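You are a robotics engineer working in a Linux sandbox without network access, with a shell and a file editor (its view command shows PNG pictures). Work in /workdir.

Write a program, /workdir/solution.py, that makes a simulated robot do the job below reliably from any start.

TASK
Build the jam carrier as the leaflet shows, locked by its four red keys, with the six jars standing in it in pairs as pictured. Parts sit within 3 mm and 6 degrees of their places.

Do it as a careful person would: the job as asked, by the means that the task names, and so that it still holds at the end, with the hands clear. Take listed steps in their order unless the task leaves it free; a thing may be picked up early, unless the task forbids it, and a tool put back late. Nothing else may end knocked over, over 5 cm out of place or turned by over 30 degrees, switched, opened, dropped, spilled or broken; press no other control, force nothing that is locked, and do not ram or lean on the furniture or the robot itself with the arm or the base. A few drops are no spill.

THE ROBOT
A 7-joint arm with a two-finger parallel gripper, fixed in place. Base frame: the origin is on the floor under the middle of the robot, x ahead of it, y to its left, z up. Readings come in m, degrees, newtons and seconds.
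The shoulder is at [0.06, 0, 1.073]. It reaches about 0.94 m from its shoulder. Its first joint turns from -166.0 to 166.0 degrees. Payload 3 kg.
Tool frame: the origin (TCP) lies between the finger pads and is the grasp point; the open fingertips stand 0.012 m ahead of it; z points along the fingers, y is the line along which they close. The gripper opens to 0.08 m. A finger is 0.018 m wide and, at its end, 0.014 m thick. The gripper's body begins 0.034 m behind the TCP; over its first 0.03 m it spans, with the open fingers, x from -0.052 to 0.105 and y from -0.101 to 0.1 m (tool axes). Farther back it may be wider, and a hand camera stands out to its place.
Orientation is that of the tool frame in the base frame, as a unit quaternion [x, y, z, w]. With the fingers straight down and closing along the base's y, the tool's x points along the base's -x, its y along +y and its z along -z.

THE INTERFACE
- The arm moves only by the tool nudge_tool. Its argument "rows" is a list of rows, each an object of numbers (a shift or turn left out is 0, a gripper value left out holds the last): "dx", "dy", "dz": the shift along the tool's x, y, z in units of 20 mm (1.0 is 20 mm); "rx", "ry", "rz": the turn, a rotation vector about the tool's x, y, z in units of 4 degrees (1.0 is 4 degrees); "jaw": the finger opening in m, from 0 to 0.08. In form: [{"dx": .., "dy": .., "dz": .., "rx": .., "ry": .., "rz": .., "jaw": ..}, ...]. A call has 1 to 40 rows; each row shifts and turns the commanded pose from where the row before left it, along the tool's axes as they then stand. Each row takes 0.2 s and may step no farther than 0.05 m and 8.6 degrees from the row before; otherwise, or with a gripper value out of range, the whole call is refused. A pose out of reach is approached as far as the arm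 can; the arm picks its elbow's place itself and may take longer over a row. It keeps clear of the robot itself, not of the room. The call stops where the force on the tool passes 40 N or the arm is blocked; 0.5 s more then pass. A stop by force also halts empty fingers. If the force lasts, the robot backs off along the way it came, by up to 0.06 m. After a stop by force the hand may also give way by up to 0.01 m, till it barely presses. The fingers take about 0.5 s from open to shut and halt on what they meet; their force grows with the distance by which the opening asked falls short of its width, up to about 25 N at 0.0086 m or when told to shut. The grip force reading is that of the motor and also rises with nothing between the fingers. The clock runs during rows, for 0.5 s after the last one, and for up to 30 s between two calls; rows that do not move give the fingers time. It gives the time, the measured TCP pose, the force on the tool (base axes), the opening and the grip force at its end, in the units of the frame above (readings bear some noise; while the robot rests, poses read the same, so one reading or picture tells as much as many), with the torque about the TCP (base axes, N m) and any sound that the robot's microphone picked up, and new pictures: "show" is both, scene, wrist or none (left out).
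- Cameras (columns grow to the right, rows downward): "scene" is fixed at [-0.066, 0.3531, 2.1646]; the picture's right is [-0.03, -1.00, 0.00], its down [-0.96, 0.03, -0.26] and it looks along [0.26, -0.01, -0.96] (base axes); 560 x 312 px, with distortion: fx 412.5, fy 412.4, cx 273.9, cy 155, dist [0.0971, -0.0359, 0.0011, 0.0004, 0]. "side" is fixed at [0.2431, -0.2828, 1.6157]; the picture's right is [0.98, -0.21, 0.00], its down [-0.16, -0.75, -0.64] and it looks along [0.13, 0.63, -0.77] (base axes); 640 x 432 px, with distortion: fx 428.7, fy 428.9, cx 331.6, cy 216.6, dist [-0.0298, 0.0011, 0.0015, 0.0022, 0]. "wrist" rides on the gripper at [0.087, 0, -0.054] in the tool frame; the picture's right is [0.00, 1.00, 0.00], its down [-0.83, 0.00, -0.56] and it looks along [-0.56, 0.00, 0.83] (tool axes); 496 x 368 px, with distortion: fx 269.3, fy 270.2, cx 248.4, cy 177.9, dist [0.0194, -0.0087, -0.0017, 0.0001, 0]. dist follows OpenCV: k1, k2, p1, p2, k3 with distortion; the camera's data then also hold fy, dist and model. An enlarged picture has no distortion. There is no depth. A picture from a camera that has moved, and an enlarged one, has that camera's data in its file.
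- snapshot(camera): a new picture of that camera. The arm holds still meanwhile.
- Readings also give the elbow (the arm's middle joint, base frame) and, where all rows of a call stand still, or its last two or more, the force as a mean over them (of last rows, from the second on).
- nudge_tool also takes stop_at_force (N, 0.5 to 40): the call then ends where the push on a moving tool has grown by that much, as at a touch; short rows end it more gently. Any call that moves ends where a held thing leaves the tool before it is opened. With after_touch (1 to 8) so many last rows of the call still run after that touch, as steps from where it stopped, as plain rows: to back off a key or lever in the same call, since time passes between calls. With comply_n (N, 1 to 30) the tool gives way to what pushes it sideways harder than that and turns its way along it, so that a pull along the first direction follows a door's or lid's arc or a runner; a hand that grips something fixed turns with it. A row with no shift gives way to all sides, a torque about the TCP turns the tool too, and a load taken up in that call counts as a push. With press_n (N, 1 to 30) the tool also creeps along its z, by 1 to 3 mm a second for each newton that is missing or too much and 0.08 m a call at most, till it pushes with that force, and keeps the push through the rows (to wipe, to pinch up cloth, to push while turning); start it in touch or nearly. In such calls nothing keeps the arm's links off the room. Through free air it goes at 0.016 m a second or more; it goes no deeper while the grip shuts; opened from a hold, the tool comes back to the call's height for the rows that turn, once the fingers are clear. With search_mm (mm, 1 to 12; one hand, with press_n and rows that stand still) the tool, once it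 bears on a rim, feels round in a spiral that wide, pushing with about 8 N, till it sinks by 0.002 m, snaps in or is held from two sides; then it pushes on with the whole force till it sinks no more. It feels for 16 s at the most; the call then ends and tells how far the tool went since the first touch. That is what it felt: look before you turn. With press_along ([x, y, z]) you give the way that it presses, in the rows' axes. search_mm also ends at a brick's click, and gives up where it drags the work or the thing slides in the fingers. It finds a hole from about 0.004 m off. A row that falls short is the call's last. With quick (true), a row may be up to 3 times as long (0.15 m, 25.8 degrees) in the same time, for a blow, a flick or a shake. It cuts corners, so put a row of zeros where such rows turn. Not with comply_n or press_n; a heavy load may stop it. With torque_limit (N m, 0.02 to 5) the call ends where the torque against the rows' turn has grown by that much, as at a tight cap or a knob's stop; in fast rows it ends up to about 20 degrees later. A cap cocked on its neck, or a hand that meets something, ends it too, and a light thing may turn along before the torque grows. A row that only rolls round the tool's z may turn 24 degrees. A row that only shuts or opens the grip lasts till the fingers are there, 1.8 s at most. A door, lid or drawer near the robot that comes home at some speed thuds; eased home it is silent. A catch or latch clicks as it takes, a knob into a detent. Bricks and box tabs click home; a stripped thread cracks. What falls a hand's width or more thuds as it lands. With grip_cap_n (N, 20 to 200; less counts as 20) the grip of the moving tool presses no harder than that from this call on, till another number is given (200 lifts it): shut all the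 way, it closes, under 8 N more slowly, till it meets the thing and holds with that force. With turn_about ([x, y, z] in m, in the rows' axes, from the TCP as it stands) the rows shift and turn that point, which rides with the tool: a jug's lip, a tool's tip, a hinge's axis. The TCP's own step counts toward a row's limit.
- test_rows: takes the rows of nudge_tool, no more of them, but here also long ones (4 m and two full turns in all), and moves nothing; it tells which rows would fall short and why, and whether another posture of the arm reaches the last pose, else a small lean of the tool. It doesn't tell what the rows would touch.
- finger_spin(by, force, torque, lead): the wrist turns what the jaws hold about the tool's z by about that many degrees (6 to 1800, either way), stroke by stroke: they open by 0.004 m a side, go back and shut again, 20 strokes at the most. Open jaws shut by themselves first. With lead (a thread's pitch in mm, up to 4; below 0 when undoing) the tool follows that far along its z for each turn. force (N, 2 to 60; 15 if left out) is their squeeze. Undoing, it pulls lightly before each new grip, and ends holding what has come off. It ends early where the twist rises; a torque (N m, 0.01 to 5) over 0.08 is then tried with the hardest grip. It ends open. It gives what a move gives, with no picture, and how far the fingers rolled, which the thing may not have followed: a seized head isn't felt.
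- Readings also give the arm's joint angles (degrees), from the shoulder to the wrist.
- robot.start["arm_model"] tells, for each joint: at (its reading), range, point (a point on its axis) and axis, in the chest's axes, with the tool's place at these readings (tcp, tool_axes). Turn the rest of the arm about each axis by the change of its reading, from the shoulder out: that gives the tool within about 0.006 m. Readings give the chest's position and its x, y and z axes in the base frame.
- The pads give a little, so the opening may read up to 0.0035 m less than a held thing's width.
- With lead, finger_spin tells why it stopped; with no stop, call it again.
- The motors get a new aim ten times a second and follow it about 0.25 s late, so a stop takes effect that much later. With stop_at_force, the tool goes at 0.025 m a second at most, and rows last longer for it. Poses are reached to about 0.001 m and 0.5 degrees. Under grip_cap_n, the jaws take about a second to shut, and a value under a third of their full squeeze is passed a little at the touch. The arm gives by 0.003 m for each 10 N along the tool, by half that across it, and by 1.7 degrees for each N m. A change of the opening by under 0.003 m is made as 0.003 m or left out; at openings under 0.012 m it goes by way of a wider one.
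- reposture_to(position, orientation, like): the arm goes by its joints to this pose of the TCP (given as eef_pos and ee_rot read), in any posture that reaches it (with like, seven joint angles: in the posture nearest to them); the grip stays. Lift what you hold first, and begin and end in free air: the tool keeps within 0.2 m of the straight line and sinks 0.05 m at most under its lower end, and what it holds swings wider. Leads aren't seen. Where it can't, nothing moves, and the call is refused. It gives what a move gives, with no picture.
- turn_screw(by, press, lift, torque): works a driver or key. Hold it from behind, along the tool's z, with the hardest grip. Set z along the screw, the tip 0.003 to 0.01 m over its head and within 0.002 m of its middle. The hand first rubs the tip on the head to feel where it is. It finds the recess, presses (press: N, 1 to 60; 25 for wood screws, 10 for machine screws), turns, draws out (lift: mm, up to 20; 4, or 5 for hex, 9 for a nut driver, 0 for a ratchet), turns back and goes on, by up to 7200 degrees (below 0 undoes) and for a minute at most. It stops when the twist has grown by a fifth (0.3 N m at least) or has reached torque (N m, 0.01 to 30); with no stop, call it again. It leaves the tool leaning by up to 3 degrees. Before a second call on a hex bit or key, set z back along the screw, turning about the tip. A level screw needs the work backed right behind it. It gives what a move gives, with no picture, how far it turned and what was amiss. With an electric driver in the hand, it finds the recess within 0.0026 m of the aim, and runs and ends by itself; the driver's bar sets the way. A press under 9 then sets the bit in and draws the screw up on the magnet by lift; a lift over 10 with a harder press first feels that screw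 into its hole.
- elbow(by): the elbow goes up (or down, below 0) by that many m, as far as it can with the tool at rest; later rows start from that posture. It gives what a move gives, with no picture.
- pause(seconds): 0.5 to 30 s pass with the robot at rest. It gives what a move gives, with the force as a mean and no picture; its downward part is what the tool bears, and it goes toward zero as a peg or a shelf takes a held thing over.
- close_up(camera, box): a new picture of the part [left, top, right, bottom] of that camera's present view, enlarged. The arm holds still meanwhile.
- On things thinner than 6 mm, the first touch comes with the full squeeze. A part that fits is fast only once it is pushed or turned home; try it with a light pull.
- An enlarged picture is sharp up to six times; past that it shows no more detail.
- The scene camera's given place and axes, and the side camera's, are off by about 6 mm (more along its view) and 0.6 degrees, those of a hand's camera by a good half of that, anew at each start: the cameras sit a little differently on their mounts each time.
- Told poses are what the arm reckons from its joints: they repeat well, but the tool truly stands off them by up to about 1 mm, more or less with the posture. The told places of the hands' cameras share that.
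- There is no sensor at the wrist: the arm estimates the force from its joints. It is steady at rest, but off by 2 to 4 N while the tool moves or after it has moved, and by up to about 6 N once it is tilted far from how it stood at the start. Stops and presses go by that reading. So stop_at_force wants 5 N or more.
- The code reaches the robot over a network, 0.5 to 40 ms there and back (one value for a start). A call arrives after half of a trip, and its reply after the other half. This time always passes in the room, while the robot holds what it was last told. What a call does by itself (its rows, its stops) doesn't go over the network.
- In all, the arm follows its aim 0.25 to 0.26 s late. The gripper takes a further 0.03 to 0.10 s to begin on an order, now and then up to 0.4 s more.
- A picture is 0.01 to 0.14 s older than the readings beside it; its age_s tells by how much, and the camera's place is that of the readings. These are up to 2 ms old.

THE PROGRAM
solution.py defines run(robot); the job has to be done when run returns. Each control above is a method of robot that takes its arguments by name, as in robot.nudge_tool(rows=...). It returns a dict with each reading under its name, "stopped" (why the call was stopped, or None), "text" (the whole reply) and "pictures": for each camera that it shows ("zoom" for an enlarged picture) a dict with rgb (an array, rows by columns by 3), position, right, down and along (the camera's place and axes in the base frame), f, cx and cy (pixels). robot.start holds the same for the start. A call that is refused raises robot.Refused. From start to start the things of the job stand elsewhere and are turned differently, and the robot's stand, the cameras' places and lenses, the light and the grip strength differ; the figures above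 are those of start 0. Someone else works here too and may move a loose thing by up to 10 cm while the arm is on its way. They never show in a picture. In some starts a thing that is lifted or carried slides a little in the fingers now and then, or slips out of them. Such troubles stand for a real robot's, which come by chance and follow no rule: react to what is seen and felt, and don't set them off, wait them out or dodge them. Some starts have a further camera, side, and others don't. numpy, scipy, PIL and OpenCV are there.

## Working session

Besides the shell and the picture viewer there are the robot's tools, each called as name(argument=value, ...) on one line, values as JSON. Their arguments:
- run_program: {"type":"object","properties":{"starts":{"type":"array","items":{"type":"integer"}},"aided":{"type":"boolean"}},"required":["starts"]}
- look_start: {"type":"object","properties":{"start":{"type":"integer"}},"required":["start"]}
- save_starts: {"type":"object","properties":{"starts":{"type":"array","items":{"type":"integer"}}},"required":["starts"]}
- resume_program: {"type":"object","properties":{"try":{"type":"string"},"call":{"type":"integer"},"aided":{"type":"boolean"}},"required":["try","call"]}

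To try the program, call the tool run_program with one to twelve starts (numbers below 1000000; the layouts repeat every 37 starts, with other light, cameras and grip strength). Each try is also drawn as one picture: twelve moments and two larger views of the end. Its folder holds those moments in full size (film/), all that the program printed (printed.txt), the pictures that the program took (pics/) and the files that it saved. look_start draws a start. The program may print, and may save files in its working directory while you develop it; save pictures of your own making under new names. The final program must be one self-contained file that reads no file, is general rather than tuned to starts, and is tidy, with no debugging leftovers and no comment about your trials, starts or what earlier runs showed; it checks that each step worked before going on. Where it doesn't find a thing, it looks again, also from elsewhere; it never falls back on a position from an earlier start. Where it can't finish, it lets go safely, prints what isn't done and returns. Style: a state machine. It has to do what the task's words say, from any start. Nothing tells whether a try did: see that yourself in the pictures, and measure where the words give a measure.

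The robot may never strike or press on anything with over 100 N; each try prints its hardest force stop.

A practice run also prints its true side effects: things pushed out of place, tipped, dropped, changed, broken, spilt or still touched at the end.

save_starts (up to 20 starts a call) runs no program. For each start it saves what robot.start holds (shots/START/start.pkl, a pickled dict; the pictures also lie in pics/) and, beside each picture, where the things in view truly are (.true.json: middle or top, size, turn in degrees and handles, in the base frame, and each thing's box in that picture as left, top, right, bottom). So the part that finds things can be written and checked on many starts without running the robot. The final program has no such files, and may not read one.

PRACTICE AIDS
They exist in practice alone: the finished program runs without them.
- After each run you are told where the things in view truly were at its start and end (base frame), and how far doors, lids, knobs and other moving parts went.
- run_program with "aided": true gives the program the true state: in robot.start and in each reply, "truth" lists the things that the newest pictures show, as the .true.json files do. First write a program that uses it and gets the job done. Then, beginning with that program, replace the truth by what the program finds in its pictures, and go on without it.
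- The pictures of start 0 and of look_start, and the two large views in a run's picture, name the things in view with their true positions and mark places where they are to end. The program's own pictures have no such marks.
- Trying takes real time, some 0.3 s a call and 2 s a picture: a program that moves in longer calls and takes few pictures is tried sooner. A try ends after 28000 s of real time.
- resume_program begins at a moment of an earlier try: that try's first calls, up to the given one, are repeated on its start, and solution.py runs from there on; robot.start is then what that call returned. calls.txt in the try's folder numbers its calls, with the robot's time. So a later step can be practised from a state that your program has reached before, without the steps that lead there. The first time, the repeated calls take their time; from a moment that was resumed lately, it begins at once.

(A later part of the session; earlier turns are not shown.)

```bash
cd /workdir; cat src/f_job.py
```

```text
# ---------------------------------------------------------------- the job

PATIENCE = 8
AROUND = np.vstack([np.eye(3), -np.eye(3)])
SIDEWAYS = ((-40, -65, -15, -95, -125), (40, 65, 15, 95, 125))


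def misfit(shape, T, goal):
    """How far the shape's corners are from where they should be."""
    return np.linalg.norm(apply(T, shape.corners) - apply(goal, shape.corners), axis=1).max()


class Job:
    """The state machine. Each state is a method that returns the next state, or None at the end."""

    def __init__(self, robot):
        self.robot, self.arm = robot, Arm(robot)
        self.world = World(self.arm.kinematics.shoulder[2] - 333)
        self.planner = Planner(self.world, self.arm.kinematics)
        self.steps = leaflet_steps()
        self.may_drag = True
        self.move = self.held = None
        self.troubles, self.lost = [], []

    def run(self, state):
        while state:
            try:
                state = state()
            except Trouble as trouble:
                self.troubles.append(trouble)
                state = self.recover if len(self.troubles) < PATIENCE else self.give_up

    # ------------------------------------------------------------ moving

    @property
    def carried(self):
        return None if self.held is None else self.move.thing

    def go(self, *poses, **how):
        if not self.arm.move(*poses, **how):
            raise Trouble(f'the hand did not get through: {self.arm.stopped}')

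    def travel(self, goal):
        arm = self.arm
        load = self.carried and (self.carried.shape, self.held)
        route = self.planner.route(arm.aim, arm.joints, goal, arm.gap, self.world.obstacles(self.carried), load)
        if route is None:
            raise Trouble('there is no clear way for the arm')
        if not arm.follow(*route):
            raise Trouble(f'the arm was stopped on its way: {arm.stopped}')

    def holding(self, T):
        """The tool's pose that brings the held part to a pose in the carrier."""
        return self.world.floor.pose @ T @ inv(self.held)

    def in_carrier(self):
        """The held part's pose in the carrier."""
        return inv(self.world.floor.pose) @ self.arm.tool @ self.held

    def put(self, T, up=0.0, **how):
        self.go(self.holding(shifted(T, up * Z)), **how)

    def push(self, T, speed=15):
        """Moves the held part toward a pose in the carrier until it is there or meets something."""
        self.arm.move(self.holding(T), speed=speed, feel=8, free=False)
        self.check_grip()

    def wiggle(self, start, end, swings, strokes):
        """Feeds the held part slowly from one pose to another while swinging it, so that it finds a narrow opening."""
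        swings = itertools.cycle([sense * swing for swing in swings for sense in (1, -1)])
        self.put(start, speed=25, free=False)
        poses = [shifted(between(start, end, (k + 1) / (strokes + 1)), next(swings)) for k in range(strokes)] + [end]
        self.go(*map(self.holding, poses), speed=6.5, free=False)

    def check_grip(self):
        if self.arm.gap < self.move.thing.kind.width / 2:
            raise Trouble(f'the {self.move.thing.kind.name} is not in the fingers')

    # ------------------------------------------------------------ looking

    def outward(self, azimuth, reach):
        return np.r_[self.arm.kinematics.shoulder[:2], self.world.table] + reach * level(azimuth)

    def look_at(self, target, distance, turns, elevations=(56, 68), points=None, thing=None):
        """A picture of a place, from the direction that shows the thing best; turn 0 looks away from the robot."""
        ahead = heading(target - self.arm.kinematics.shoulder)
        tool = self.planner.view(target, distance, [ahead + turn for turn in turns], elevations, self.arm.gap, thing)
        if tool is None:
            return []
        self.travel(tool)
        return [self.arm.picture(points)]

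    def look_round(self, target, distance, **how):
        return [picture for turns in SIDEWAYS for picture in self.look_at(target, distance, turns, **how)]

    def look_over_table(self, distance=530, turn=0):
        """Pictures of the whole table, and the middle of what they show."""
        scene = self.robot.start['pictures']['scene']
        eye, along = np.array(scene['position']) * 1000, np.array(scene['along'])
        ahead = heading(eye + along * (self.world.table - eye[2]) / along[2] - self.arm.kinematics.shoulder)
        return self.outward(ahead, 600), [picture for side, reach in ((44, 580), (22, 720), (0, 560), (-22, 720), (-44, 580))
                                          for picture in self.look_at(self.outward(ahead + side, reach), distance, (turn,), (70,))]

    def sight(self, thing, pictures, loose):
        """Fits a thing that stands still, taking it to be within `loose` of where it is thought to be."""
        turn = 0.01 if thing.kind in JARS else min(np.degrees(loose / thing.shape.radius), 2 * loose)
        return Fit(thing.kind.sight, thing.pose, pictures, (loose, loose, 0.8, 0.3, 0.3, turn), thing.level_frame,
                   self.world.bodies(thing), thing.kind.colour)

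    def see_carrier(self, pictures, slack):
        """Finds where the carrier stands now; the slack is along it and across it."""
        world = self.world
        parts = [t for t in world.built() if t.kind not in JARS + [HANDLE_BAR, RED_KEY]]
        guess = shift(*world.floor.pose[:2, 3], world.table) @ spin(Z, heading(world.floor.pose[:3, 0]))
        fit = Fit(Group([(t.shape, t.seat) for t in parts]), guess, pictures, (*slack, 0.7, 0.1, 0.1, slack[1] / 2),
                  guess, world.bodies(*parts))
        if fit.support < 0.3:
            raise Trouble('the carrier is not where it was', world.floor)
        world.place_carrier(fit.pose)

    def see_held(self, picture):
        """Finds how the part sits in the fingers, where it can shift and pivot."""
        thing, tool = self.move.thing, self.arm.tool
        fits = []
        for shifts, pivot in ((1, 1), (5, 6), (12, 20)):
            if not fits or fits[-1].support < 0.65:
                fits.append(Fit(thing.kind.sight, tool @ self.held, [picture], (shifts, 0.2, shifts, 0.2, pivot, 0.2), tool,
                                self.world.bodies(thing), thing.kind.colour))
        fit = max(fits, key=lambda f: f.support - 0.1 * fits.index(f))
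        if fit.support > 0.3:
            self.held = inv(tool) @ fit.pose
        thing.pose = tool @ self.held

    def observe(self, *places, slack=(1.5, 1.5)):
        """Measures the held part and the carrier in one picture that shows the part and these points of the carrier."""
        self.check_grip()
        part = apply(self.in_carrier(), self.move.thing.shape.corners)
        picture = self.arm.picture(apply(self.world.floor.pose, np.vstack([part, *places])))
        self.see_held(picture)
        self.see_carrier([picture], slack)
        return picture

    def expect(self, T, within):
        """Checks that the held part has got to a pose in the carrier."""
        if misfit(self.move.thing.shape, self.in_carrier(), T) > within:
            raise Trouble(f'the {self.move.thing.kind.name} does not go in')

    def watch(self, pictures):
        """Checks that the loose things in view are where they were."""
        for thing in self.planner.movable():
            seen = np.concatenate([[]] + [picture.coloured(thing.kind.sight, thing.pose, thing.kind.colour, self.world.bodies(thing))
                                          for picture in pictures])
            if len(seen) > 25 and seen.mean() < 0.25:
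                raise Trouble(f'the {thing.kind.name} is not where it was', thing)

    def study_key(self, key):
        """Finds how a key stands or lies."""
        world, middle = self.world, key.middle
        block = world.of(KEY_BLOCK)[0].pose
        for x in BLOCK_HOLES:
            if np.linalg.norm((apply(block, (x, 0, 0)) - middle)[:2]) < 14:
                key.pose = block @ shift(x, 0, 4)
                return
        pictures = self.look_round(middle, 250, elevations=(48, 58, 70), points=middle + 32 * AROUND, thing=key)
        T = recognise(RED_KEY, pictures, world.known(key), np.r_[middle[:2], world.table], 25) if pictures else None
        if T is not None:
            key.pose = T
            key.pose = self.sight(key, pictures, 2).pose

    # ------------------------------------------------------------ states: finding and fetching

    def survey(self):
        """Looks over the table, calibrates the hand camera and finds everything."""
        world, arm = self.world, self.arm
        world.things.clear()
        again = len(self.troubles)
        middle, pictures = self.look_over_table(530 - 25 * (again % 3), 25 * ((again + 1) % 3 - 1))
        arm.grey = table_grey(pictures)
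        for picture in pictures:
            picture.grey, picture.camera = arm.grey, picture.tool @ CAMERA
        floor = recognise(CARRIER_FLOOR, pictures, [], middle, 650)
        if floor is None:
            raise Trouble('the floor is not to be seen')
        for turn, elevation in ((-70, 66), (0, 60), (70, 66)):
            pictures += self.look_at(floor[:3, 3], 400, (turn, 0.7 * turn), (elevation, 76))
        arm.mount, floor = calibrate(pictures, floor)
        world.table = middle[2] = floor[2, 3]
        for picture in pictures:
            picture.camera = picture.tool @ arm.mount
        world.add(CARRIER_FLOOR, floor)
        for kind in KINDS:
            while len(world.of(kind)) < kind.count:
                behind = self.outward(heading(middle - arm.kinematics.shoulder), 870)
                T = recognise(kind, pictures, world.known(), *((behind, 300) if kind is STANDING_LEAFLET else (middle, 650)))
                if T is None:
                    raise Trouble(f'the {kind.name} is not to be seen')
                world.add(kind, T)
        world.outline = ConvexHull(np.vstack([t.corners[:, :2] for t in world.things])).equations
        for key in world.of(RED_KEY):
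            self.study_key(key)
        self.troubles.clear()
        return self.choose

    def choose(self):
        if not self.steps:
            return self.inspect
        self.move = self.planner.next_move(self.steps[0], self.may_drag)
        if self.move is None:
            raise Trouble(f'no way is found to bring the {self.steps[0].kind.name} to its place')
        return self.locate

    def locate(self):
        """Comes down over the thing, looking twice on the way."""
        arm, move, thing = self.arm, self.move, self.move.thing
        arm.jaw = max(thing.kind.jaw, 40)
        self.travel(shifted(thing.pose @ move.turn @ move.hold, HOVER * Z))
        self.watch([arm.picture()])
        pictures = []
        for height, loose in ((35, 5), (25, 1.5)):
            pictures.append(arm.picture(np.vstack([thing.corners + d for d in 2 * loose * AROUND])))
            fit = self.sight(thing, pictures, loose)
            if fit.support < 0.35:
                raise Trouble(f'the {thing.kind.name} is not where it was', thing)
            thing.pose, arm.jaw = fit.pose, thing.kind.jaw
            self.go(shifted(thing.pose @ move.turn @ move.hold, height * Z), speed=4 * height)
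        return self.grip

    def grip(self):
        arm, move, thing = self.arm, self.move, self.move.thing
        thing.pose, move.turn = thing.pose @ move.turn, UPRIGHT
        if not arm.move(thing.pose @ move.hold, speed=25, feel=10):
            raise Trouble(f'the fingers met something on their way to the {thing.kind.name}', thing)
        arm.open(0)
        if not -4 < arm.gap - thing.kind.width < 2:
            raise Trouble(f'the fingers have not got the {thing.kind.name}', thing)
        off = six_of(inv(arm.tool) @ thing.pose @ move.hold) * (1, 0, 1, 0, 1, 0)
        self.held = motion(off) @ inv(move.hold)
        return getattr(self, move.method) if move.method in ('drag', 'push_bar') else self.lift

    def lift(self):
        self.go(shifted(self.arm.aim, 30 * Z), speed=50)
        self.go(shifted(self.arm.aim, (HOVER - 30) * Z))
        self.check_grip()
        return self.carry

    def carry(self):
        move = self.move
        self.see_held(self.arm.picture(apply(self.arm.tool @ self.held, move.thing.shape.corners)))
        entry = move.entry if move.step is None else self.world.floor.pose @ move.entry @ move.step.askew
        self.travel(shifted(entry @ inv(self.held), HOVER * Z))
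        return getattr(self, move.method)

    # ------------------------------------------------------------ states: placing

    def drag(self):
        """Slides the floor over the table to the site."""
        world = self.world
        to_hand = inv(world.floor.pose) @ self.arm.aim
        self.go(*[T @ to_hand for T in self.planner.drag_path(self.move.entry)[1:]], speed=50)
        self.may_drag = False
        return self.release

    def set_down(self):
        arm = self.arm
        self.see_held(arm.picture(apply(arm.tool @ self.held, self.move.thing.shape.corners)))
        tool = self.move.entry @ inv(self.held)
        self.go(shifted(tool, 12 * Z), speed=80)
        arm.move(shifted(tool, -0.5 * Z), speed=12, feel=8, free=False)
        return self.release

    def slide_on(self):
        """Stands an end on the table before the tenon, takes it anew as it stands, and slides it home."""
        arm, move, floor = self.arm, self.move, self.world.floor
        outward = unit(move.entry[:3, 3] - move.seat[:3, 3])
        near = apply(move.seat, END.corners[END.corners[:, 2] < 30]), apply(move.entry, END.corners)
        self.observe(*near)
        self.put(move.entry, 5, speed=100)
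        self.put(move.entry, -1, speed=10, free=False)
        arm.open(CARRIER_END.width + 5)
        self.go(arm.tool)
        arm.open(0)
        standing = self.in_carrier()
        self.held = inv(arm.tool) @ floor.pose @ shift(*standing[:2, 3]) @ spin(Z, heading(standing[:3, 0]))
        height = arm.tool[2, 3] - 0.3

        def slide(out, **how):
            now = self.in_carrier()
            goal = shift(*(move.seat[:3, 3] + out * outward)) @ spin(Z, heading(move.seat[:3, 0]) - heading(now[:3, 0]))
            tool = floor.pose @ goal @ shift(*-now[:2, 3]) @ inv(floor.pose) @ arm.tool
            arm.move(shifted(tool, (height - tool[2, 3]) * Z), free=False, speed=20, **how)

        self.observe(*near)
        slide(40)
        for out, within in ((24, 4), (-4, 3)):
            slide(out, feel=8)
            self.observe(*near, slack=(5, 1.5))
            self.expect(shifted(move.seat, max(out, 0) * outward), within)
        return self.release

    def drop_key(self):
        """Slides a key down the end's face into the tenon; pushing it against that face also closes the joint."""
        seat = self.move.seat
        outward = unit(seat[:3, 3] * (1, 1, 0))
        hole = apply(seat, box(-20, 20, -28, 28, 10, 20).corners)
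        tipped = pose(None, seat[:3, 3]) @ spin(np.cross(Z, outward), 2) @ pose(seat[:3, :3])
        for up in (45, 27):
            self.put(shifted(tipped, 4 * outward), up, speed=2 * up)
            self.observe(hole, slack=(0.3, 1.5))
        flush = shifted(tipped, -3 * outward)
        self.put(flush, 22.5, speed=12, free=False)
        self.wiggle(shifted(flush, 21 * Z), shifted(flush, 16.5 * Z - 1.5 * outward), [1.2 * Y], 6)
        self.push(shifted(seat, 4 * Z - 4.5 * outward))
        self.expect(shifted(seat, 4 * Z - 4.5 * outward), 3)
        return self.release

    def lower_in(self, narrows, within=2.5):
        """Lowers the held part to its entry, wiggling it through each narrow: the height, and the ways to swing."""
        move = self.move
        seat = apply(move.seat, move.thing.shape.corners)
        self.observe(seat)
        self.put(move.seat, narrows[0][0] + 12, speed=70)
        self.observe(seat)
        for height, swings in narrows:
            self.wiggle(shifted(move.seat, (height + 1) * Z), shifted(move.seat, (height - 4.5) * Z), swings, 4 + 2 * len(swings))
        self.push(move.entry)
        self.observe(seat)
        self.expect(move.entry, within)
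        return self.release

    def hang_side(self):
        self.observe(apply(self.move.seat, SIDE.corners))
        self.put(self.move.seat, 55, speed=100)
        return self.lower_in([(23, [1.2 * X, 1.1 * Y])])

    def set_divider(self):
        return self.lower_in([(6, [1.1 * Y])])

    def cross_divider(self):
        return self.lower_in([(46, [1.3 * Y]), (18, [1.1 * X])])

    def stand_jar(self):
        seat = self.move.seat
        cell = apply(seat, box(-45, 45, -45, 45, 0, 46).corners)
        self.observe(cell)
        self.put(seat, 56, speed=80)
        self.observe(cell)
        self.push(seat, speed=25)
        self.expect(seat, 4)
        return self.release

    def thread_bar(self):
        """Feeds the bar through the first end until it lies balanced there."""
        move = self.move
        hole = apply(move.seat, box(-8, 8, -25, 25, -15, 31).corners)
        for up in (25, 0):
            self.put(move.entry, up, speed=80)
            self.observe(hole)
        self.wiggle(move.seat @ shift(-134), move.seat @ shift(-125), [1.5 * Z], 10)
        self.push(move.seat @ shift(-110))
        self.observe(hole, slack=(4, 1.5))
        self.expect(move.seat @ shift(-110), 5)
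        self.push(move.seat @ shift(2), speed=25)
        self.expect(move.seat @ shift(2), 4)
        return self.release

    def push_bar(self):
        """Feeds the bar on through the second end; the last strokes to and fro leave both ends upright."""
        seat = self.move.seat
        self.put(seat @ shift(-90), speed=15, free=False)
        self.put(seat @ shift(-46), speed=25, free=False)
        self.observe(apply(seat, box(85, 105, -25, 25, -15, 31).corners))
        self.wiggle(seat @ shift(-39), seat @ shift(-30), [1.5 * Z], 10)
        self.push(seat @ shift(3.5))
        self.expect(seat @ shift(3.5), 4)
        for x in (-2, 1.2, 0):
            self.put(seat @ shift(x), speed=10, free=False)
        return self.release

    def pin_bar(self):
        """Sets a key into the bar's hole and draws the bar to the middle with it."""
        seat, bar = self.move.seat, self.world.of(HANDLE_BAR)[0]
        hole = apply(seat, box(-22, 22, -25, 25, 4, 35).corners)
        goal = shifted(seat, 4 * unit(seat[:3, 3] * (1, 1, 0)))
        for up in (48, 28):
            self.put(goal, up, speed=2 * up)
            picture = self.observe(hole)
            fit = Fit(BAR, bar.pose, [picture], (3, 0.5, 0.4, 0.3, 0.1, 0.2), None, self.world.bodies(bar), HANDLE_BAR.colour)
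            bar.pose, bar.seat = fit.pose, inv(self.world.floor.pose) @ fit.pose
            goal = pose(seat[:3, :3], min(apply(bar.seat, [(-108.5, 0, -4), (108.5, 0, -4)]),
                                          key=lambda point: np.linalg.norm(point - seat[:3, 3])))
        self.wiggle(shifted(goal, 21 * Z), shifted(goal, 16 * Z), [1.2 * Y], 6)
        self.push(shifted(goal, 12 * Z))
        self.expect(shifted(goal, 12 * Z), 2.5)
        self.push(shifted(seat, 3 * Z))
        self.expect(shifted(seat, 3 * Z), 2.5)
        return self.release

    # ------------------------------------------------------------ states: checking and mending

    def let_go(self, room=5):
        arm, thing = self.arm, self.move.thing
        thing.pose = arm.tool @ self.held
        if thing is self.world.floor:
            self.world.place_carrier(thing.pose)
        self.held = None
        arm.open(thing.kind.width + room)

    def release(self):
        self.let_go(5 if self.move.step else 10)
        self.go(shifted(self.arm.aim, 25 * Z), speed=40)
        self.go(shifted(self.arm.aim, (HOVER - 25) * Z))
        return self.verify

    def verify(self):
        """Looks whether the thing has stayed where it was put."""
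        world, move, thing = self.world, self.move, self.move.thing
        self.arm.jaw = 70
        if move.method == 'set_down':
            thing.pose = move.entry
            fit = self.sight(thing, [self.arm.picture(thing.corners)], 3)
            if fit.support < 0.35:
                raise Trouble(f'the {thing.kind.name} has not stayed where it was put', thing)
            thing.pose = fit.pose
            return self.choose
        self.may_drag = False
        if move.step:
            thing.pose = world.floor.pose @ move.seat
        pictures = self.look_round(thing.middle, 300, thing=thing)
        self.see_carrier(pictures, (6, 3))
        if move.step:
            thing.seat = None
            fit = self.measure(thing, move.seat, pictures)
            thing.pose = fit.pose
            if not self.seated(thing, move.seat, fit, move.step.within):
                raise Trouble(f'the {thing.kind.name} is not in its place', thing if fit.support < 0.35 else None)
            thing.seat = inv(world.floor.pose) @ fit.pose if thing.kind is HANDLE_BAR else move.seat
            world.place_carrier(world.floor.pose)
            self.steps.remove(move.step)
            self.troubles.clear()
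        self.watch(pictures)
        return self.choose

    def measure(self, thing, seat, pictures):
        """Fits a part at or above its seat."""
        fits = []
        for up, loose in ((0, 1.5), (0, 5), (15, 7)):
            if not fits or fits[-1].support < 0.6:
                turn = min(np.degrees(loose / thing.shape.radius), 1.5 * loose)
                fits.append(Fit(thing.kind.sight, self.world.floor.pose @ shifted(seat, up * Z), pictures,
                                (loose, loose, loose, turn, turn, 0.01 if thing.kind in JARS else turn), None,
                                self.world.bodies(thing), thing.kind.colour))
        return max(fits, key=lambda f: f.support - 0.08 * fits.index(f))

    def seated(self, thing, seat, fit, within):
        off = inv(self.world.floor.pose @ seat @ shift(*thing.shape.middle)) @ fit.pose @ shift(*thing.shape.middle)
        distance, angle = apart(UPRIGHT, off)
        return fit.support > 0.35 and distance < within and angle < 2 * within

    def inspect(self):
        return None

    def recover(self):
        """Gets the hand clear and takes up the job again where it can."""
        arm, move, trouble = self.arm, self.move, self.troubles[-1]
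        if trouble.lost:
            self.lost.append(trouble.lost)
        if self.carried and arm.gap < self.carried.kind.width / 2:
            self.lost.append(self.carried)
            self.let_go()
        elif self.carried and move.method in ('drag', 'push_bar'):
            self.let_go()
        elif self.carried and move.step:
            back = (move.entry[:3, 3] - move.seat[:3, 3]) * (1, 1, 0)
            way = (move.entry[:3, 3] - self.in_carrier()[:3, 3]) @ unit(back)
            if 0 < way < np.linalg.norm(back) + 10 and arm.tool[2, 3] < self.holding(move.entry)[2, 3] + 10:
                arm.move(shifted(arm.tool, way * self.world.floor.pose[:3, :3] @ unit(back)), speed=25, free=False)
        elif not self.carried and move and arm.jaw == 0:
            arm.open(max(arm.gap + 6, move.thing.kind.jaw))
        rise = np.clip(self.world.table + 230 - arm.tool[2, 3], 30, HOVER)
        arm.move(shifted(arm.tool, 25 * Z), speed=30, free=False)
        arm.move(shifted(arm.tool, (rise - 25) * Z), speed=100)
        if self.world.outline is None:
            return self.survey
        return self.search if self.lost else self.carry if self.carried else self.choose

    def search(self):
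        """Looks for a thing that has been moved or has fallen: first near where it was, then all over the table."""
        world, thing = self.world, self.lost[0]
        if not self.carried:
            self.arm.jaw = 70
        place = np.r_[thing.middle[:2], world.table]
        pictures = self.look_round(place, 400, elevations=(62, 74))
        T = recognise(thing.kind, pictures, world.known(thing), place, 200) if pictures else None
        if T is None:
            middle, more = self.look_over_table()
            T = recognise(thing.kind, pictures + more, world.known(thing), middle, 650)
        if T is None:
            raise Trouble(f'the {thing.kind.name} is not to be found')
        self.lost = [t for t in self.lost if t is not thing]
        if thing is world.floor:
            world.place_carrier(min((T @ turn for turn in BOTH_WAYS), key=lambda found: apart(found, thing.pose)[1]))
        else:
            thing.pose = T
        if thing.kind is RED_KEY:
            self.study_key(thing)
        return self.search if self.lost else self.carry if self.carried else self.choose

    def give_up(self):
        print(f'Stopped because {self.troubles[-1]}. Not done:', ', '.join(step.kind.name for step in self.steps))
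        return None


def run(robot):
    job = Job(robot)
    job.run(job.survey)
```

```bash
cd /workdir; cat src/a_geometry.py src/b_vision.py
```

```text
"""Builds the jam carrier. Lengths are in mm, angles in degrees, poses are 4 x 4 matrices."""
import copy
import functools
import itertools

import cv2
import numpy as np
from scipy.spatial import ConvexHull, cKDTree
from scipy.spatial.transform import Rotation

X, Y, Z = np.eye(3)


# ---------------------------------------------------------------- poses

def pose(rotation=None, position=(0, 0, 0)):
    T = np.eye(4)
    if rotation is not None:
        T[:3, :3] = rotation
    T[:3, 3] = position
    return T


def shift(x=0.0, y=0.0, z=0.0):
    return pose(None, (x, y, z))


def spin(axis, angle):
    return pose(Rotation.from_rotvec(np.radians(angle) * np.asarray(axis, float)).as_matrix())


def inv(T):
    return pose(T[:3, :3].T, -T[:3, :3].T @ T[:3, 3])


def apply(T, points):
    return np.asarray(points, float) @ T[:3, :3].T + T[:3, 3]


def motion(six):
    """The pose of a shift and a rotation vector."""
    return pose(Rotation.from_rotvec(np.radians(six[3:])).as_matrix(), six[:3])


def six_of(T):
    return np.r_[T[:3, 3], np.degrees(Rotation.from_matrix(T[:3, :3]).as_rotvec())]


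def apart(A, B):
    """The distance and the angle between two poses."""
    d = six_of(inv(A) @ B)
    return np.linalg.norm(d[:3]), np.linalg.norm(d[3:])


def between(A, B, share):
    return A @ motion(six_of(inv(A) @ B) * share)


def shifted(T, vector):
    return pose(T[:3, :3], T[:3, 3] + vector)


def unit(v):
    return v / np.maximum(np.linalg.norm(v, axis=-1, keepdims=True), 1e-9)


def heading(v):
    return np.degrees(np.arctan2(v[1], v[0]))


def level(angle):
    return np.array([np.cos(np.radians(angle)), np.sin(np.radians(angle)), 0.0])


def wrap(angle, period=360.0):
    return (angle + period / 2) % period - period / 2


# ---------------------------------------------------------------- shapes

class Prism:
    """An outline with holes, drawn in two of the axes and pushed out along the third."""

    def __init__(self, axes, span, outline, *holes, round_=False):
        self.axes = ['xyz'.index(a) for a in axes]
        self.low, self.high = span
        self.round = round_
        loops = [self._wound(outline, 1)] + [self._wound(h, -1) for h in holes]
        self.a = np.vstack(loops)
        self.outer = slice(len(loops[0]))
        starts = np.cumsum([0] + [len(loop) for loop in loops])
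        self.following = np.concatenate([np.roll(np.arange(a, b), -1) for a, b in zip(starts, starts[1:])])
        self.b = self.a[self.following]
        self.normal = unit((self.b - self.a)[:, ::-1] * (1, -1))
        self.normal_before = self.normal[np.argsort(self.following)]
        self.corners = np.vstack([self.lift(self.a, self.low), self.lift(self.a, self.high)])

    @staticmethod
    def _wound(loop, sense):
        p = np.array(loop, float)
        area = np.sum(p[:, 0] * np.roll(p[:, 1], -1) - p[:, 1] * np.roll(p[:, 0], -1))
        return p if area * sense > 0 else p[::-1]

    def lift(self, flat, height):
        out = np.empty((len(flat), 3))
        out[:, self.axes[:2]] = flat
        out[:, self.axes[2]] = height
        return out

    def covers(self, flat):
        u, v = flat[:, :1], flat[:, 1:]
        (au, av), (bu, bv) = self.a.T, self.b.T
        spans = (av > v) != (bv > v)
        return (spans & (u < au + (v - av) * (bu - au) / np.where(bv == av, 1, bv - av))).sum(1) % 2 == 1

    def hides(self, points, eye):
        """For each point, whether its line to the eye passes through the prism."""
        p = points[:, self.axes]
        d = eye[self.axes] - p
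        w = np.where(np.abs(d[:, 2]) < 1e-9, 1e-9, d[:, 2])
        ends = np.clip(np.sort(np.c_[self.low - p[:, 2], self.high - p[:, 2]] / w[:, None], 1), 0, 1)
        s, e = p[:, :2] + d[:, :2] * ends[:, :1], p[:, :2] + d[:, :2] * ends[:, 1:]
        near = (ends[:, 1] > ends[:, 0]) & (np.maximum(s, e) > self.a.min(0)).all(1) \
            & (np.minimum(s, e) < self.a.max(0)).all(1)
        s, e = s[near, None], e[near, None]

        def side(a, b, c):
            return (b[..., 0] - a[..., 0]) * (c[..., 1] - a[..., 1]) > (b[..., 1] - a[..., 1]) * (c[..., 0] - a[..., 0])

        cut = (side(s, e, self.a) != side(s, e, self.b)) & (side(self.a, self.b, s) != side(self.a, self.b, e))
        near[near] = cut.any(1) | self.covers(s[:, 0])
        return near

    def edges(self):
        """Each edge as its ends, the normals of its two faces and whether it only shows in outline."""
        out = []
        walls, before = self.lift(self.normal, 0), self.lift(self.normal_before, 0)
        for height, sense in ((self.low, -1), (self.high, 1)):
            cap = np.eye(3)[self.axes[2]] * sense
            out += [(a, b, n, cap, False) for a, b, n in zip(self.lift(self.a, height), self.lift(self.b, height), walls)]
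        return out + [(a, b, n, m, self.round)
                      for a, b, n, m in zip(self.lift(self.a, self.low), self.lift(self.a, self.high), walls, before)]

    def skin(self, step):
        """Points spread evenly over the surface, each with its normal."""
        def spread(length):
            count = max(1, int(round(length / step)))
            return (np.arange(count) + 0.5) / count

        rim = np.vstack([[np.r_[a + share * (b - a), n] for share in spread(np.linalg.norm(b - a))]
                         for a, b, n in zip(self.a, self.b, self.normal)])
        low, size = self.a.min(0), np.ptp(self.a, axis=0)
        face = low + size * np.array(list(itertools.product(*map(spread, size))))
        face = face[self.covers(face)]
        heights = self.low + (self.high - self.low) * spread(self.high - self.low)
        return np.vstack([np.c_[self.lift(rim[:, :2], h), self.lift(rim[:, 2:], 0)] for h in heights]
                         + [np.c_[self.lift(face, h), self.lift(0 * face, s)] for h, s in ((self.low, -1), (self.high, 1))])


class Shape:
    """A rigid body made of prisms, with points along its edges and over its surface."""

    def __init__(self, *prisms, step=6.0):
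        self.prisms = prisms
        self.pitch = step / 6
        self.corners = np.vstack([p.corners for p in prisms])
        self.low, self.high = self.corners.min(0), self.corners.max(0)
        self.middle = (self.low + self.high) / 2
        self.radius = np.linalg.norm(self.high - self.low) / 2
        self.skin, self.normals = np.hsplit(np.vstack([p.skin(step) for p in prisms]), 2)
        rows = []
        for a, b, n, m, smooth in [e for p in prisms for e in p.edges()]:
            count = max(1, int(round(np.linalg.norm(b - a) / self.pitch)))
            points = a + (b - a) * ((np.arange(count) + 0.5) / count)[:, None]
            rows.append(np.c_[points, np.tile(np.r_[unit(b - a), n, m, smooth], (count, 1))])
        rows = np.vstack(rows)
        free = np.ones(len(rows), bool)
        for p in prisms if len(prisms) > 1 else ():
            for out, back in ((6, 9), (9, 6)):
                q = (rows[:, :3] + 0.3 * rows[:, out:out + 3] - 0.1 * rows[:, back:back + 3])[:, p.axes]
                free &= ~((q[:, 2] > p.low) & (q[:, 2] < p.high) & p.covers(q[:, :2]))
        self.rim = rows[free]
        self.cloud = np.vstack([p.skin(0.6 * step)[:, :3] for p in prisms] + [self.corners, self.rim[::3, :3]])

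    def hides(self, points, eye):
        hidden = np.zeros(len(points), bool)
        ray = unit(points - eye)
        near = np.linalg.norm(np.cross(ray, self.middle - eye), axis=1) < self.radius
        if near.any():
            hidden[near] = np.any([p.hides(points[near], eye) for p in self.prisms], 0)
        return hidden


class Group:
    """Shapes at fixed poses, to be looked at as one."""
    pitch = 1.0

    def __init__(self, bodies):
        self.bodies = bodies
        self.corners = np.vstack([apply(T, shape.corners) for shape, T in bodies])
        self.middle = (self.corners.min(0) + self.corners.max(0)) / 2
        self.radius = np.linalg.norm(np.ptp(self.corners, axis=0)) / 2
        self.rim = np.vstack([np.c_[apply(T, shape.rim[:, :3]), shape.rim[:, 3:12] @ np.kron(np.eye(3), T[:3, :3].T),
                                    shape.rim[:, 12]] for shape, T in bodies])

    def hides(self, points, eye):
        return hidden_by(self.bodies, points, eye)


def hidden_by(bodies, points, eye):
    hidden = np.zeros(len(points), bool)
    for shape, T in bodies:
        back = inv(T)
        hidden |= shape.hides(apply(back, points), apply(back, eye))
    return hidden


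def rectangle(u0, u1, v0, v1):
    return [(u0, v0), (u1, v0), (u1, v1), (u0, v1)]


def box(x0, x1, y0, y1, z0, z1):
    return Prism('xyz', (z0, z1), rectangle(x0, x1, y0, y1))


def drum(radius, z0, z1):
    return Prism('xyz', (z0, z1), [radius * level(a)[:2] for a in range(0, 360, 15)], round_=True)


def mirrored(half):
    """An outline from its half on the positive side of the first axis."""
    return half + [(-u, v) for u, v in half[::-1]]


def fourfold(quarter):
    return mirrored([(u, -v) for u, v in quarter] + quarter[::-1])


def slot(middle, half, mouth, depth):
    """A slot with chamfers in an outline that runs along the first axis; depth is signed."""
    chamfer = np.sign(depth) * 2
    return [(middle - half - 2, mouth), (middle - half, mouth + chamfer), (middle - half, mouth + depth),
            (middle + half, mouth + depth), (middle + half, mouth + chamfer), (middle + half + 2, mouth)]


KEY_HOLES = [rectangle(100, 117, -4.5, 4.5), rectangle(-117, -100, -4.5, 4.5)]
FLOOR_OUTLINE = fourfold([(90, 68), (90, 24), (124, 24), (127, 21)])
FLOOR = Shape(Prism('xyz', (12, 24), FLOOR_OUTLINE, rectangle(-90, 90, -2.5, 2.5), *KEY_HOLES))
END_OUTLINE = mirrored([(78, 0), (78, 70), (70.5, 70), (68.5, 68), (68.5, 45.5), (59.5, 45.5), (59.5, 65.5),
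                        (23.5, 152), (15.5, 159)])
END = Shape(Prism('xzy', (-5, 5), END_OUTLINE, rectangle(-24.5, 24.5, 11.5, 24.5), rectangle(-10.5, 10.5, 127.5, 144.5)))
RACKED_ENDS = Shape(*[Prism('xzy', (y - 5, y + 5), [(u, max(v + 8, 29)) for u, v in END_OUTLINE]) for y in (-25, 25)])
SIDE = Shape(Prism('xzy', (-4, 4), mirrored(slot(95.25, 5.75, 0, 22.5) + [(113, 0), (113, 46)])))
RACKED_SIDES = Shape(box(-113, 113, 16, 24, 22, 54), box(-113, 113, 56, 64, 22, 54))
LONG = Shape(Prism('xzy', (-2, 2), mirrored([(87, 0), (89, 2), (89, 42)] + slot(30.4, 2.5, 42, -18.25)[::-1])))
SHORT = Shape(Prism('xzy', (-2, 2), slot(0, 2.5, 0, 18.25) + [(59, 0), (59, 36), (-59, 36), (-59, 0)]))
BAR = Shape(Prism('xyz', (0, 16), fourfold([(124, 10), (127, 7)]), *KEY_HOLES))
KEY = Shape(Prism('yzx', (-8, 8), mirrored([(4, 0), (4, 20), (8, 20), (8, 38)])), step=4.0)
JAR = Shape(drum(26, 0, 58), drum(23, 58, 74))
LID = Shape(drum(23, 60, 74))


def rack(length, width, top, rows):
    rails = [[(y + s * (half + 6), 8), (y + s * (half + 6), top), (y + s * half, top), (y + s * half, 8)][::-s]
             for y, half in rows for s in (-1, 1)]
    return Shape(Prism('yzx', (-length, length), [(width, 8), (width, 0), (-width, 0), (-width, 8)] + sum(rails, [])))


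END_RACK = rack(84, 46, 29, [(-25, 5.5), (25, 5.5)])
SIDE_RACK = rack(130, 82, 22, [(-60, 2.5), (-20, 2.5), (20, 4.5), (60, 4.5)])
RACK_PLATE = Shape(box(-130, 130, -82, 82, 0, 15), step=12.0)
BLOCK_HOLES = (-75, -25, 25, 75)
BLOCK = Shape(Prism('xyz', (0, 24), rectangle(-100, 100, -22, 22),
                    *[rectangle(x - 8.5, x + 8.5, -4.5, 4.5) for x in BLOCK_HOLES]))
LEAFLET = Shape(Prism('yzx', (-210, 210), [(0, 3), (149, 260), (152, 258), (3, 1)]), step=12.0)
FINGER = Shape(Prism('yzx', (-9.5, 9.5), [(-0.5, 10), (14.5, 10), (15, -6), (27, -22), (27, -36), (14, -36), (14, -22),
                                          (6, -7), (-0.5, -7)]))
PADS = Shape(box(-9, 9, 40, 49.35, -5.6, 9.25), box(-9, 9, -49.35, -40, -5.6, 9.25), step=3.0)
PADS.rim = PADS.rim[(np.abs(PADS.rim[:, 1]) > 42) & (np.abs(PADS.rim[:, 3]) < 0.5)
                    & ~((np.abs(PADS.rim[:, 4]) > 0.9) & (PADS.rim[:, 0] > 8) & (PADS.rim[:, 2] < 0))]


def fingers(tool, gap):
    return [(FINGER, tool @ spin(Z, a) @ shift(0, gap / 2, 0)) for a in (0, 180)]


# ---------------------------------------------------------------- pictures

# Ranges of hue (degrees) and saturation in the plane of log(red / green) and log(blue / green), the table being grey.
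HUES = dict(wood=[(-81, -47, 0.2, 0.9)], brown=[(-52, -22, 0.17, 0.7)], green=[(-168, -124, 0.22, 9)],
            red=[(-14, 10, 0.45, 9)], purple=[(30, 74, 0.22, 9)], yellow=[(-98, -73, 0.36, 9), (-80, -50, 0.8, 9)])


def ramp(value, width):
    return np.clip(0.5 + value / width, 0, 1)


class Picture:
    """A picture without distortion, with the camera's pose and the hand's parts that are in front."""

    def __init__(self, data, tool, mount, in_front=(), grey=(0, 0)):
        rgb = np.ascontiguousarray(data['rgb'])
        self.f = np.array([data['f'], data.get('fy', data['f'])], float)
        self.c = np.array([data['cx'], data['cy']], float)
        self.size = np.array(rgb.shape[1::-1])
        if np.any(data.get('dist', 0)):
            K = np.array([[self.f[0], 0, self.c[0]], [0, self.f[1], self.c[1]], [0, 0, 1]])
            maps = cv2.initUndistortRectifyMap(K, np.array(data['dist'], float), None, K, rgb.shape[1::-1], cv2.CV_32F)
            rgb = cv2.remap(rgb, *maps, cv2.INTER_CUBIC, borderMode=cv2.BORDER_REPLICATE)
        self.rgb = cv2.GaussianBlur(rgb.astype(np.float32), (0, 0), 0.6)
        self.tool, self.camera = tool, tool @ mount
        self.in_front, self.grey = list(in_front), grey
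        self.maps = {}

    def project(self, points):
        v = (points - self.camera[:3, 3]) @ self.camera[:3, :3]
        return v[..., :2] / np.maximum(v[..., 2:], 1.0) * self.f + self.c

    def shows(self, pixels, border=2):
        return ((pixels > border) & (pixels < self.size - 1 - border)).all(-1)

    def ray(self, pixels):
        return unit(np.concatenate([(pixels - self.c) / self.f, np.ones(np.shape(pixels)[:-1] + (1,))], -1)
                    @ self.camera[:3, :3].T)

    def chroma(self):
        light = np.log(cv2.GaussianBlur(self.rgb, (0, 0), 0.6).clip(0) + 6)
        return light[..., [0, 2]] - light[..., [1]] - np.float32(self.grey)

    def colour(self, name):
        """How much each pixel is of that colour, from 0 to 1."""
        if name not in self.maps:
            chroma = self.chroma()
            hue, saturation = heading(chroma.transpose(2, 0, 1)), np.linalg.norm(chroma, axis=2)
            light = self.rgb.max(2)
            if name == 'paper':
                share = ramp(0.2 - saturation, 0.08) * ramp(light / np.median(light[saturation < 0.1]) - 1.17, 0.12)
            else:
                share = np.max([ramp(np.minimum(hue - low, high - hue), 6)
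                                * ramp(np.minimum(saturation - least, most - saturation), 0.1)
                                for low, high, least, most in HUES[name]], 0)
            self.maps[name] = share.astype(np.float32)
        return self.maps[name]

    def coloured(self, shape, T, colour, others):
        """For each point of a shape that should be in plain view, how much it is of that colour."""
< truncated lines 347-356 >
... in (prism.low, prism.high))
                ahead = prism.following
                faces = [low[prism.outer], high[prism.outer]] + list(np.stack([low, low[ahead], high[ahead], high], 1))
                for face in faces:
                    cv2.fillPoly(mask, [np.clip(face * 8, -8e4, 8e4).astype(np.int32)], 1, shift=3)
        return cv2.dilate(mask, np.ones((2 * grow + 1,) * 2, np.uint8)) > 0

    def edge_distance(self, colour):
        """For each of eight directions, how many pixels it is to the nearest such edge beside that colour."""
        if ('edges', colour) not in self.maps:
            light = np.log(cv2.GaussianBlur(self.rgb, (0, 0), 0.8).clip(0) + 25) * 1000
            gu, gv = cv2.Sobel(light, -1, 1, 0), cv2.Sobel(light, -1, 0, 1)
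            best = np.hypot(gu, gv).argmax(2)[..., None]
            gu, gv = (np.take_along_axis(g, best, 2)[..., 0] for g in (gu, gv))
            edge = cv2.Canny(gu.astype(np.int16), gv.astype(np.int16), 130, 260, L2gradient=True) > 0
            if colour is not None:
                edge &= cv2.dilate(self.colour(colour), np.ones((5, 5))) > 0.4
            turn = np.degrees(np.arctan2(gv, gu))
            self.maps['edges', colour] = np.stack([
                cv2.distanceTransform((~(edge & (np.abs(wrap(turn - 22.5 * k, 180)) < 26))).astype(np.uint8),
                                      cv2.DIST_L2, 3) for k in range(8)])
        return self.maps['edges', colour]


def sample(image, pixels):
    flat = pixels.reshape(-1, 2).astype(np.float32)
    padded = np.resize(flat, (-(-len(flat) // 1000), 1000, 2))
    values = cv2.remap(image, padded, None, cv2.INTER_LINEAR, borderMode=cv2.BORDER_REPLICATE)
    return values.reshape((-1,) + image.shape[2:])[:len(flat)].reshape(pixels.shape[:-1] + image.shape[2:])


class Edges:
    """The points on a shape's edges that a picture should show."""

    def __init__(self, picture, shape, T, others=(), spacing=4.0):
        self.picture = picture
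        eye = apply(inv(T), picture.camera[:3, 3])
        rim = shape.rim
        view = unit(eye - rim[:, :3])
        first, second = (view * rim[:, 6:9]).sum(1), (view * rim[:, 9:12]).sum(1)
        outline = (first > 0) != (second > 0)
        keep = outline | ((first > 0) & (second > 0) & (rim[:, 12] == 0))
        keep &= picture.shows(picture.project(apply(T, rim[:, :3])), 4)
        rim, outline = rim[keep], outline[keep]
        points = apply(T, rim[:, :3])
        step = picture.project(apply(T, rim[:, :3] + rim[:, 3:6] * shape.pitch)) - picture.project(points)
        run = np.floor(np.cumsum(np.minimum(np.linalg.norm(step, axis=1), spacing)) / spacing)
        keep = np.diff(run, prepend=-1) > 0
        keep[keep] = ~shape.hides(rim[keep, :3] + 0.2 * (rim[keep, 6:9] + rim[keep, 9:12]), eye)
        rim, outline, points, step = rim[keep], outline[keep], points[keep], step[keep]
        pixels = picture.project(points)
        normal = unit(step[:, ::-1] * (1, -1))
        outward = picture.project(apply(T, rim[:, :3] + rim[:, 6:9] + rim[:, 9:12])) - pixels
        normal *= np.where((normal * outward).sum(1) < 0, -1, 1)[:, None]
        depth = np.linalg.norm(points - picture.camera[:3, 3], axis=1)
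        keep = np.ones(len(points), bool)
        for side in (-2.5, 2.5):
            beside = picture.camera[:3, 3] + picture.ray(pixels + side * normal) * (depth - 1.5)[:, None]
            keep &= ~hidden_by(list(others) + picture.in_front, beside, picture.camera[:3, 3])
        self.local, self.outline = rim[keep, :3], outline[keep]
        self.pixels, self.normal, self.scale = pixels[keep], normal[keep], picture.f[0] / depth[keep]
        self.count = int(keep.sum())

    def read(self, colour=None, reach=2.0):
        """Reads the contrast along a short line across each point."""
        half = int(np.clip(reach * np.median(self.scale), 4, 30))
        self.offsets = np.arange(-half - 1, half + 1.1, 0.5)
        line = self.pixels[:, None] + self.normal[:, None] * self.offsets[:, None]
        along = self.normal[:, None, ::-1] * (1, -1)
        profile = sum(sample(self.picture.rgb, line + k * along) for k in (-1.2, 0, 1.2)) / 3
        self.change = change = np.linalg.norm(profile[:, 4:] - profile[:, :-4], axis=2)
        contrast = change / (np.linalg.norm(profile[:, 4:] + profile[:, :-4], axis=2) / 2 + 40)
        self.offsets, line = self.offsets[2:-2], line[:, 2:-2]
        self.strength = contrast ** 2 / (contrast ** 2 + 0.06 ** 2) * self.picture.shows(line)
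        if colour is not None:
            own = self.picture.colour(colour)
            self.strength *= 0.25 + 0.75 * np.maximum(sample(own, line - 1.5 * self.normal[:, None]),
                                                      sample(own, line - 3.0 * self.normal[:, None]))
        self.strength[:, [0, -1]] = 0
        self.strength[:, 1:-1] *= (change[:, 1:-1] >= change[:, :-2]) & (change[:, 1:-1] > change[:, 2:])
        return self

    def predicted(self, T):
        return ((self.picture.project(apply(T, self.local)) - self.pixels) * self.normal).sum(1)

    def match(self, predicted, spread):
        """The offset of the likeliest edge near each predicted offset, and how much it counts."""
        miss = (self.offsets - predicted[:, None]) / (spread * np.hypot(self.scale, 1.5))[:, None]
        merit = self.strength * np.exp(-0.5 * miss ** 2)
        rows, best = np.arange(self.count), np.clip(merit.argmax(1), 1, len(self.offsets) - 2)
        a, b, c = (self.change[rows, best + k] for k in (-1, 0, 1))
        return self.offsets[best] + 0.25 * np.clip((a - c) / np.minimum(a - 2 * b + c, -1e-6), -1, 1), merit[rows, best]

    def nearness(self, poses, colour, blur):
        """For each pose, how well the points lie on like edges of the picture."""
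        pixels = self.picture.project(self.local @ poses[:, :3, :3].transpose(0, 2, 1) + poses[:, None, :3, 3])
        u, v = np.clip(pixels + 0.5, 0, self.picture.size - 1).astype(int).transpose(2, 0, 1)
        direction = np.round(heading(self.normal.T) / 22.5).astype(int) % 8
        distance = self.picture.edge_distance(colour)[direction, v, u] / np.hypot(blur * self.scale, 0.9)
        return (np.exp(-0.5 * distance ** 2) * np.where(self.outline, 1.0, 0.5)).sum(1)


def slopes(predict, size=6):
    base = predict(np.zeros(size))
    return base, np.stack([(predict(0.01 * e) - base) / 0.01 for e in np.eye(size)], 1)


class Fit:
    """A shape's pose from its edges in some pictures.

    The first guess is trusted to within `slack`: three shifts and three turns in the axes of `frame`.
    `support` tells what share of the outline was found, `doubt` how uncertain the pose still is.
    """

    def __init__(self, shape, guess, pictures, slack, frame=None, others=(), colour=None):
        self.shape, self.pictures, self.others, self.colour = shape, pictures, others, colour
        self.frame = guess @ shift(*shape.middle) if frame is None else frame
        self.within = inv(self.frame) @ guess
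        self.slack = np.array(slack, float)
        self.six = np.zeros(6)
        self.support, self.seen, self.doubt = 0.0, 0, self.slack
        self._scan()
        for spreads in ((1.0, 0.8, 0.6), (0.6, 0.45, 0.45)):
            edges = [e.read(colour) for e in self._edges(4.0)]
            for spread in spreads if edges else ():
                self._refine(edges, spread)

    @property
    def pose(self):
        return self._at(self.six)

    def _at(self, six):
        return self.frame @ motion(six) @ self.within

    def _edges(self, spacing):
        edges = [Edges(p, self.shape, self.pose, self.others, spacing) for p in self.pictures]
        return [e for e in edges if e.count > 3]

    def _scan(self):
        """Tries many poses within the slack, in ever smaller clouds round the best."""
        random = np.random.default_rng(0)
        lever = np.r_[1, 1, 1, np.full(3, np.radians(self.shape.radius))]
        width = np.max(self.slack * lever)
        leaders = np.zeros((1, 6))
        while width > 0.6:
            edges = self._edges(4.0)
            total = sum(e.count for e in edges)
            if not edges:
                return
            if total > 240:
                edges = self._edges(total / 50)
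            count = 2000 if len(leaders) == 1 else 900
            cloud = random.normal(size=(count, 6)) * np.minimum(self.slack, width / lever)
            trials = np.vstack([leaders, np.resize(leaders, (count, 6)) + cloud])
            width /= 3
            poses = np.tile(np.eye(4), (len(trials), 1, 1))
            poses[:, :3, :3] = Rotation.from_rotvec(np.radians(trials[:, 3:])).as_matrix()
            poses[:, :3, 3] = trials[:, :3]
            poses = self.frame @ poses @ self.within
            score = sum(e.nearness(poses, self.colour, width) for e in edges) / sum(e.count for e in edges)
            leaders = trials[np.argsort(0.004 * ((trials / self.slack) ** 2).sum(1) - score)[:20]]
            self.six = leaders[0]

    def _refine(self, edges, spread):
        H, g = np.diag(self.slack ** -2.0), -self.six / self.slack ** 2
        merits = []
        for e in edges:
            predicted, J = slopes(lambda d: e.predicted(self._at(self.six + d)))
            found, merit = e.match(predicted, spread)
            weight = merit / (0.8 ** 2 + (0.5 * e.scale) ** 2)
            H, g = H + J.T @ (J * weight[:, None]), g + J.T @ (weight * (found - predicted))
            merits.append(merit[e.outline])
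        self.six = self.six + np.linalg.solve(H, g)
        merits = np.concatenate(merits)
        self.support, self.seen = merits.sum() / max(len(merits), 1), len(merits)
        self.doubt = np.sqrt(np.diag(np.linalg.inv(H)))


class Search:
    """Looks for a shape of some colour anywhere on a round patch of the table.

    `known` lists the things found so far as shape, pose and colour: what they cover tells nothing.
    """

    def __init__(self, pictures, colour, known, middle, radius):
        self.pictures, self.colour, self.middle, self.radius = pictures, colour, np.asarray(middle, float), radius
        self.known = [(shape, T) for shape, T, _ in known]
        self.random = np.random.default_rng(0)
        self.evidence = []
        for p in pictures:
            own = p.colour(colour)
            blind = p.silhouette(p.in_front + [(s, T) for s, T, c in known if c in (colour, 'paper')], 2)
            blind |= p.silhouette(self.known) & (own < 0.5)
            blind[[0, -1]] = blind[:, [0, -1]] = True
            self.evidence.append((2 * own - 1) * ~blind)

    def _seeds(self, height):
        """Places where the colour shows, taking it to be at that height."""
        places = []
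        for p, evidence in zip(self.pictures, self.evidence):
            rays = p.ray(np.argwhere(evidence > 0.3)[:, ::-1])
            rays = rays[rays[:, 2] < -0.05]
            places.append(p.camera[:2, 3] + rays[:, :2] * (self.middle[2] + height - p.camera[2, 3]) / rays[:, 2:])
        places = np.vstack(places)
        return places[np.linalg.norm(places - self.middle[:2], axis=1) < self.radius]

    def _overlap(self, points, normals, trials):
        """For each trial (x, y, yaw): the area in the colour less the area outside it."""
        turns = Rotation.from_euler('z', trials[:, 2], degrees=True).as_matrix().transpose(0, 2, 1).astype(np.float32)
        places = np.c_[trials[:, :2], np.full(len(trials), self.middle[2])].astype(np.float32)
        points, normals = points.astype(np.float32) @ turns + places[:, None], normals.astype(np.float32) @ turns
        score = np.zeros(len(trials))
        for p, evidence in zip(self.pictures, self.evidence):
            facing = (normals @ unit(p.camera[:3, 3] - places)[..., None])[..., 0].clip(0)
            score += (sample(evidence, p.project(points)) * facing).sum(1)
        return np.where(np.linalg.norm(trials[:, :2] - self.middle[:2], axis=1) < self.radius, score, -np.inf)

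    def guesses(self, shape, rest, period, most):
        """The likeliest poses of the shape resting so."""
        rest = shift(*-apply(rest, shape.middle)[:2]) @ rest
        chosen = self.random.permutation(len(shape.skin))[:150]
        points, normals = apply(rest, shape.skin[chosen]), shape.normals[chosen] @ rest[:3, :3].T
        seeds = self._seeds(points[:, 2].mean())
        if not len(seeds):
            return []
        trials = np.c_[self.random.choice(seeds, 1500), self.random.uniform(0, period, 1500)]
        for width in shape.radius * np.array([0.3, 0.15, 0.08, 0.04, 0.02]):
            score = self._overlap(points, normals, trials)
            leaders = self._distinct(trials, score, 0.8 * width, shape.radius, period, 6 * most + 6)
            if not len(leaders):
                return []
            cloud = self.random.normal(size=(500, 3)) * (width, width, np.degrees(width / shape.radius))
            trials = np.vstack([leaders, np.resize(leaders, (500, 3)) + cloud * self.random.uniform(0.2, 1, (500, 1))])
        leaders = self._distinct(trials, self._overlap(points, normals, trials), 0.3 * shape.radius, shape.radius, period, most)
        return [shift(x, y, self.middle[2]) @ spin(Z, yaw) @ rest for x, y, yaw in leaders]

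    @staticmethod
    def _distinct(trials, score, gap, lever, period, most):
        score, best = score.copy(), []
        while len(best) < most and score.max() > -np.inf:
            best.append(trials[score.argmax()])
            d = trials - best[-1]
            score[np.hypot(np.hypot(d[:, 0], d[:, 1]), np.radians(wrap(d[:, 2], period)) * lever) < gap] = -np.inf
        return np.array(best)

    def fill(self, shape, T):
        """How well the colour fills the shape's picture and ends at its outline."""
        inside, outside = [], []
        for p, evidence in zip(self.pictures, self.evidence):
            mask = p.silhouette([(shape, T)]).astype(np.uint8)
            inside.append(evidence[cv2.erode(mask, np.ones((3, 3))) > 0])
            outside.append(evidence[cv2.dilate(mask, np.ones((9, 9))) > cv2.dilate(mask, np.ones((3, 3)))])
        inside, outside = np.concatenate(inside), np.concatenate(outside)
        return (inside > 0).sum() / ((inside != 0).sum() + 20) - (outside > 0).sum() / ((outside != 0).sum() + 20)

    def best(self, shape, rests=(np.eye(4),), period=180, most=3):
        """Fits of the likeliest poses, the best first; each has a `merit` from 0 to 1."""
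        loose = 2 + 0.04 * shape.radius
        slack = (loose, loose, 0.5, 0.2, 0.2, min(np.degrees(loose / shape.radius), 8))
        fits = []
        for guess in [g for rest in rests for g in self.guesses(shape, rest, period, most)]:
            fit = Fit(shape, guess, self.pictures, slack, shift(*apply(guess, shape.middle)), self.known, self.colour)
            fit.merit = (fit.support + self.fill(shape, fit.pose)) / 2
            fits.append(fit)
        return sorted(fits, key=lambda f: -f.merit)
```

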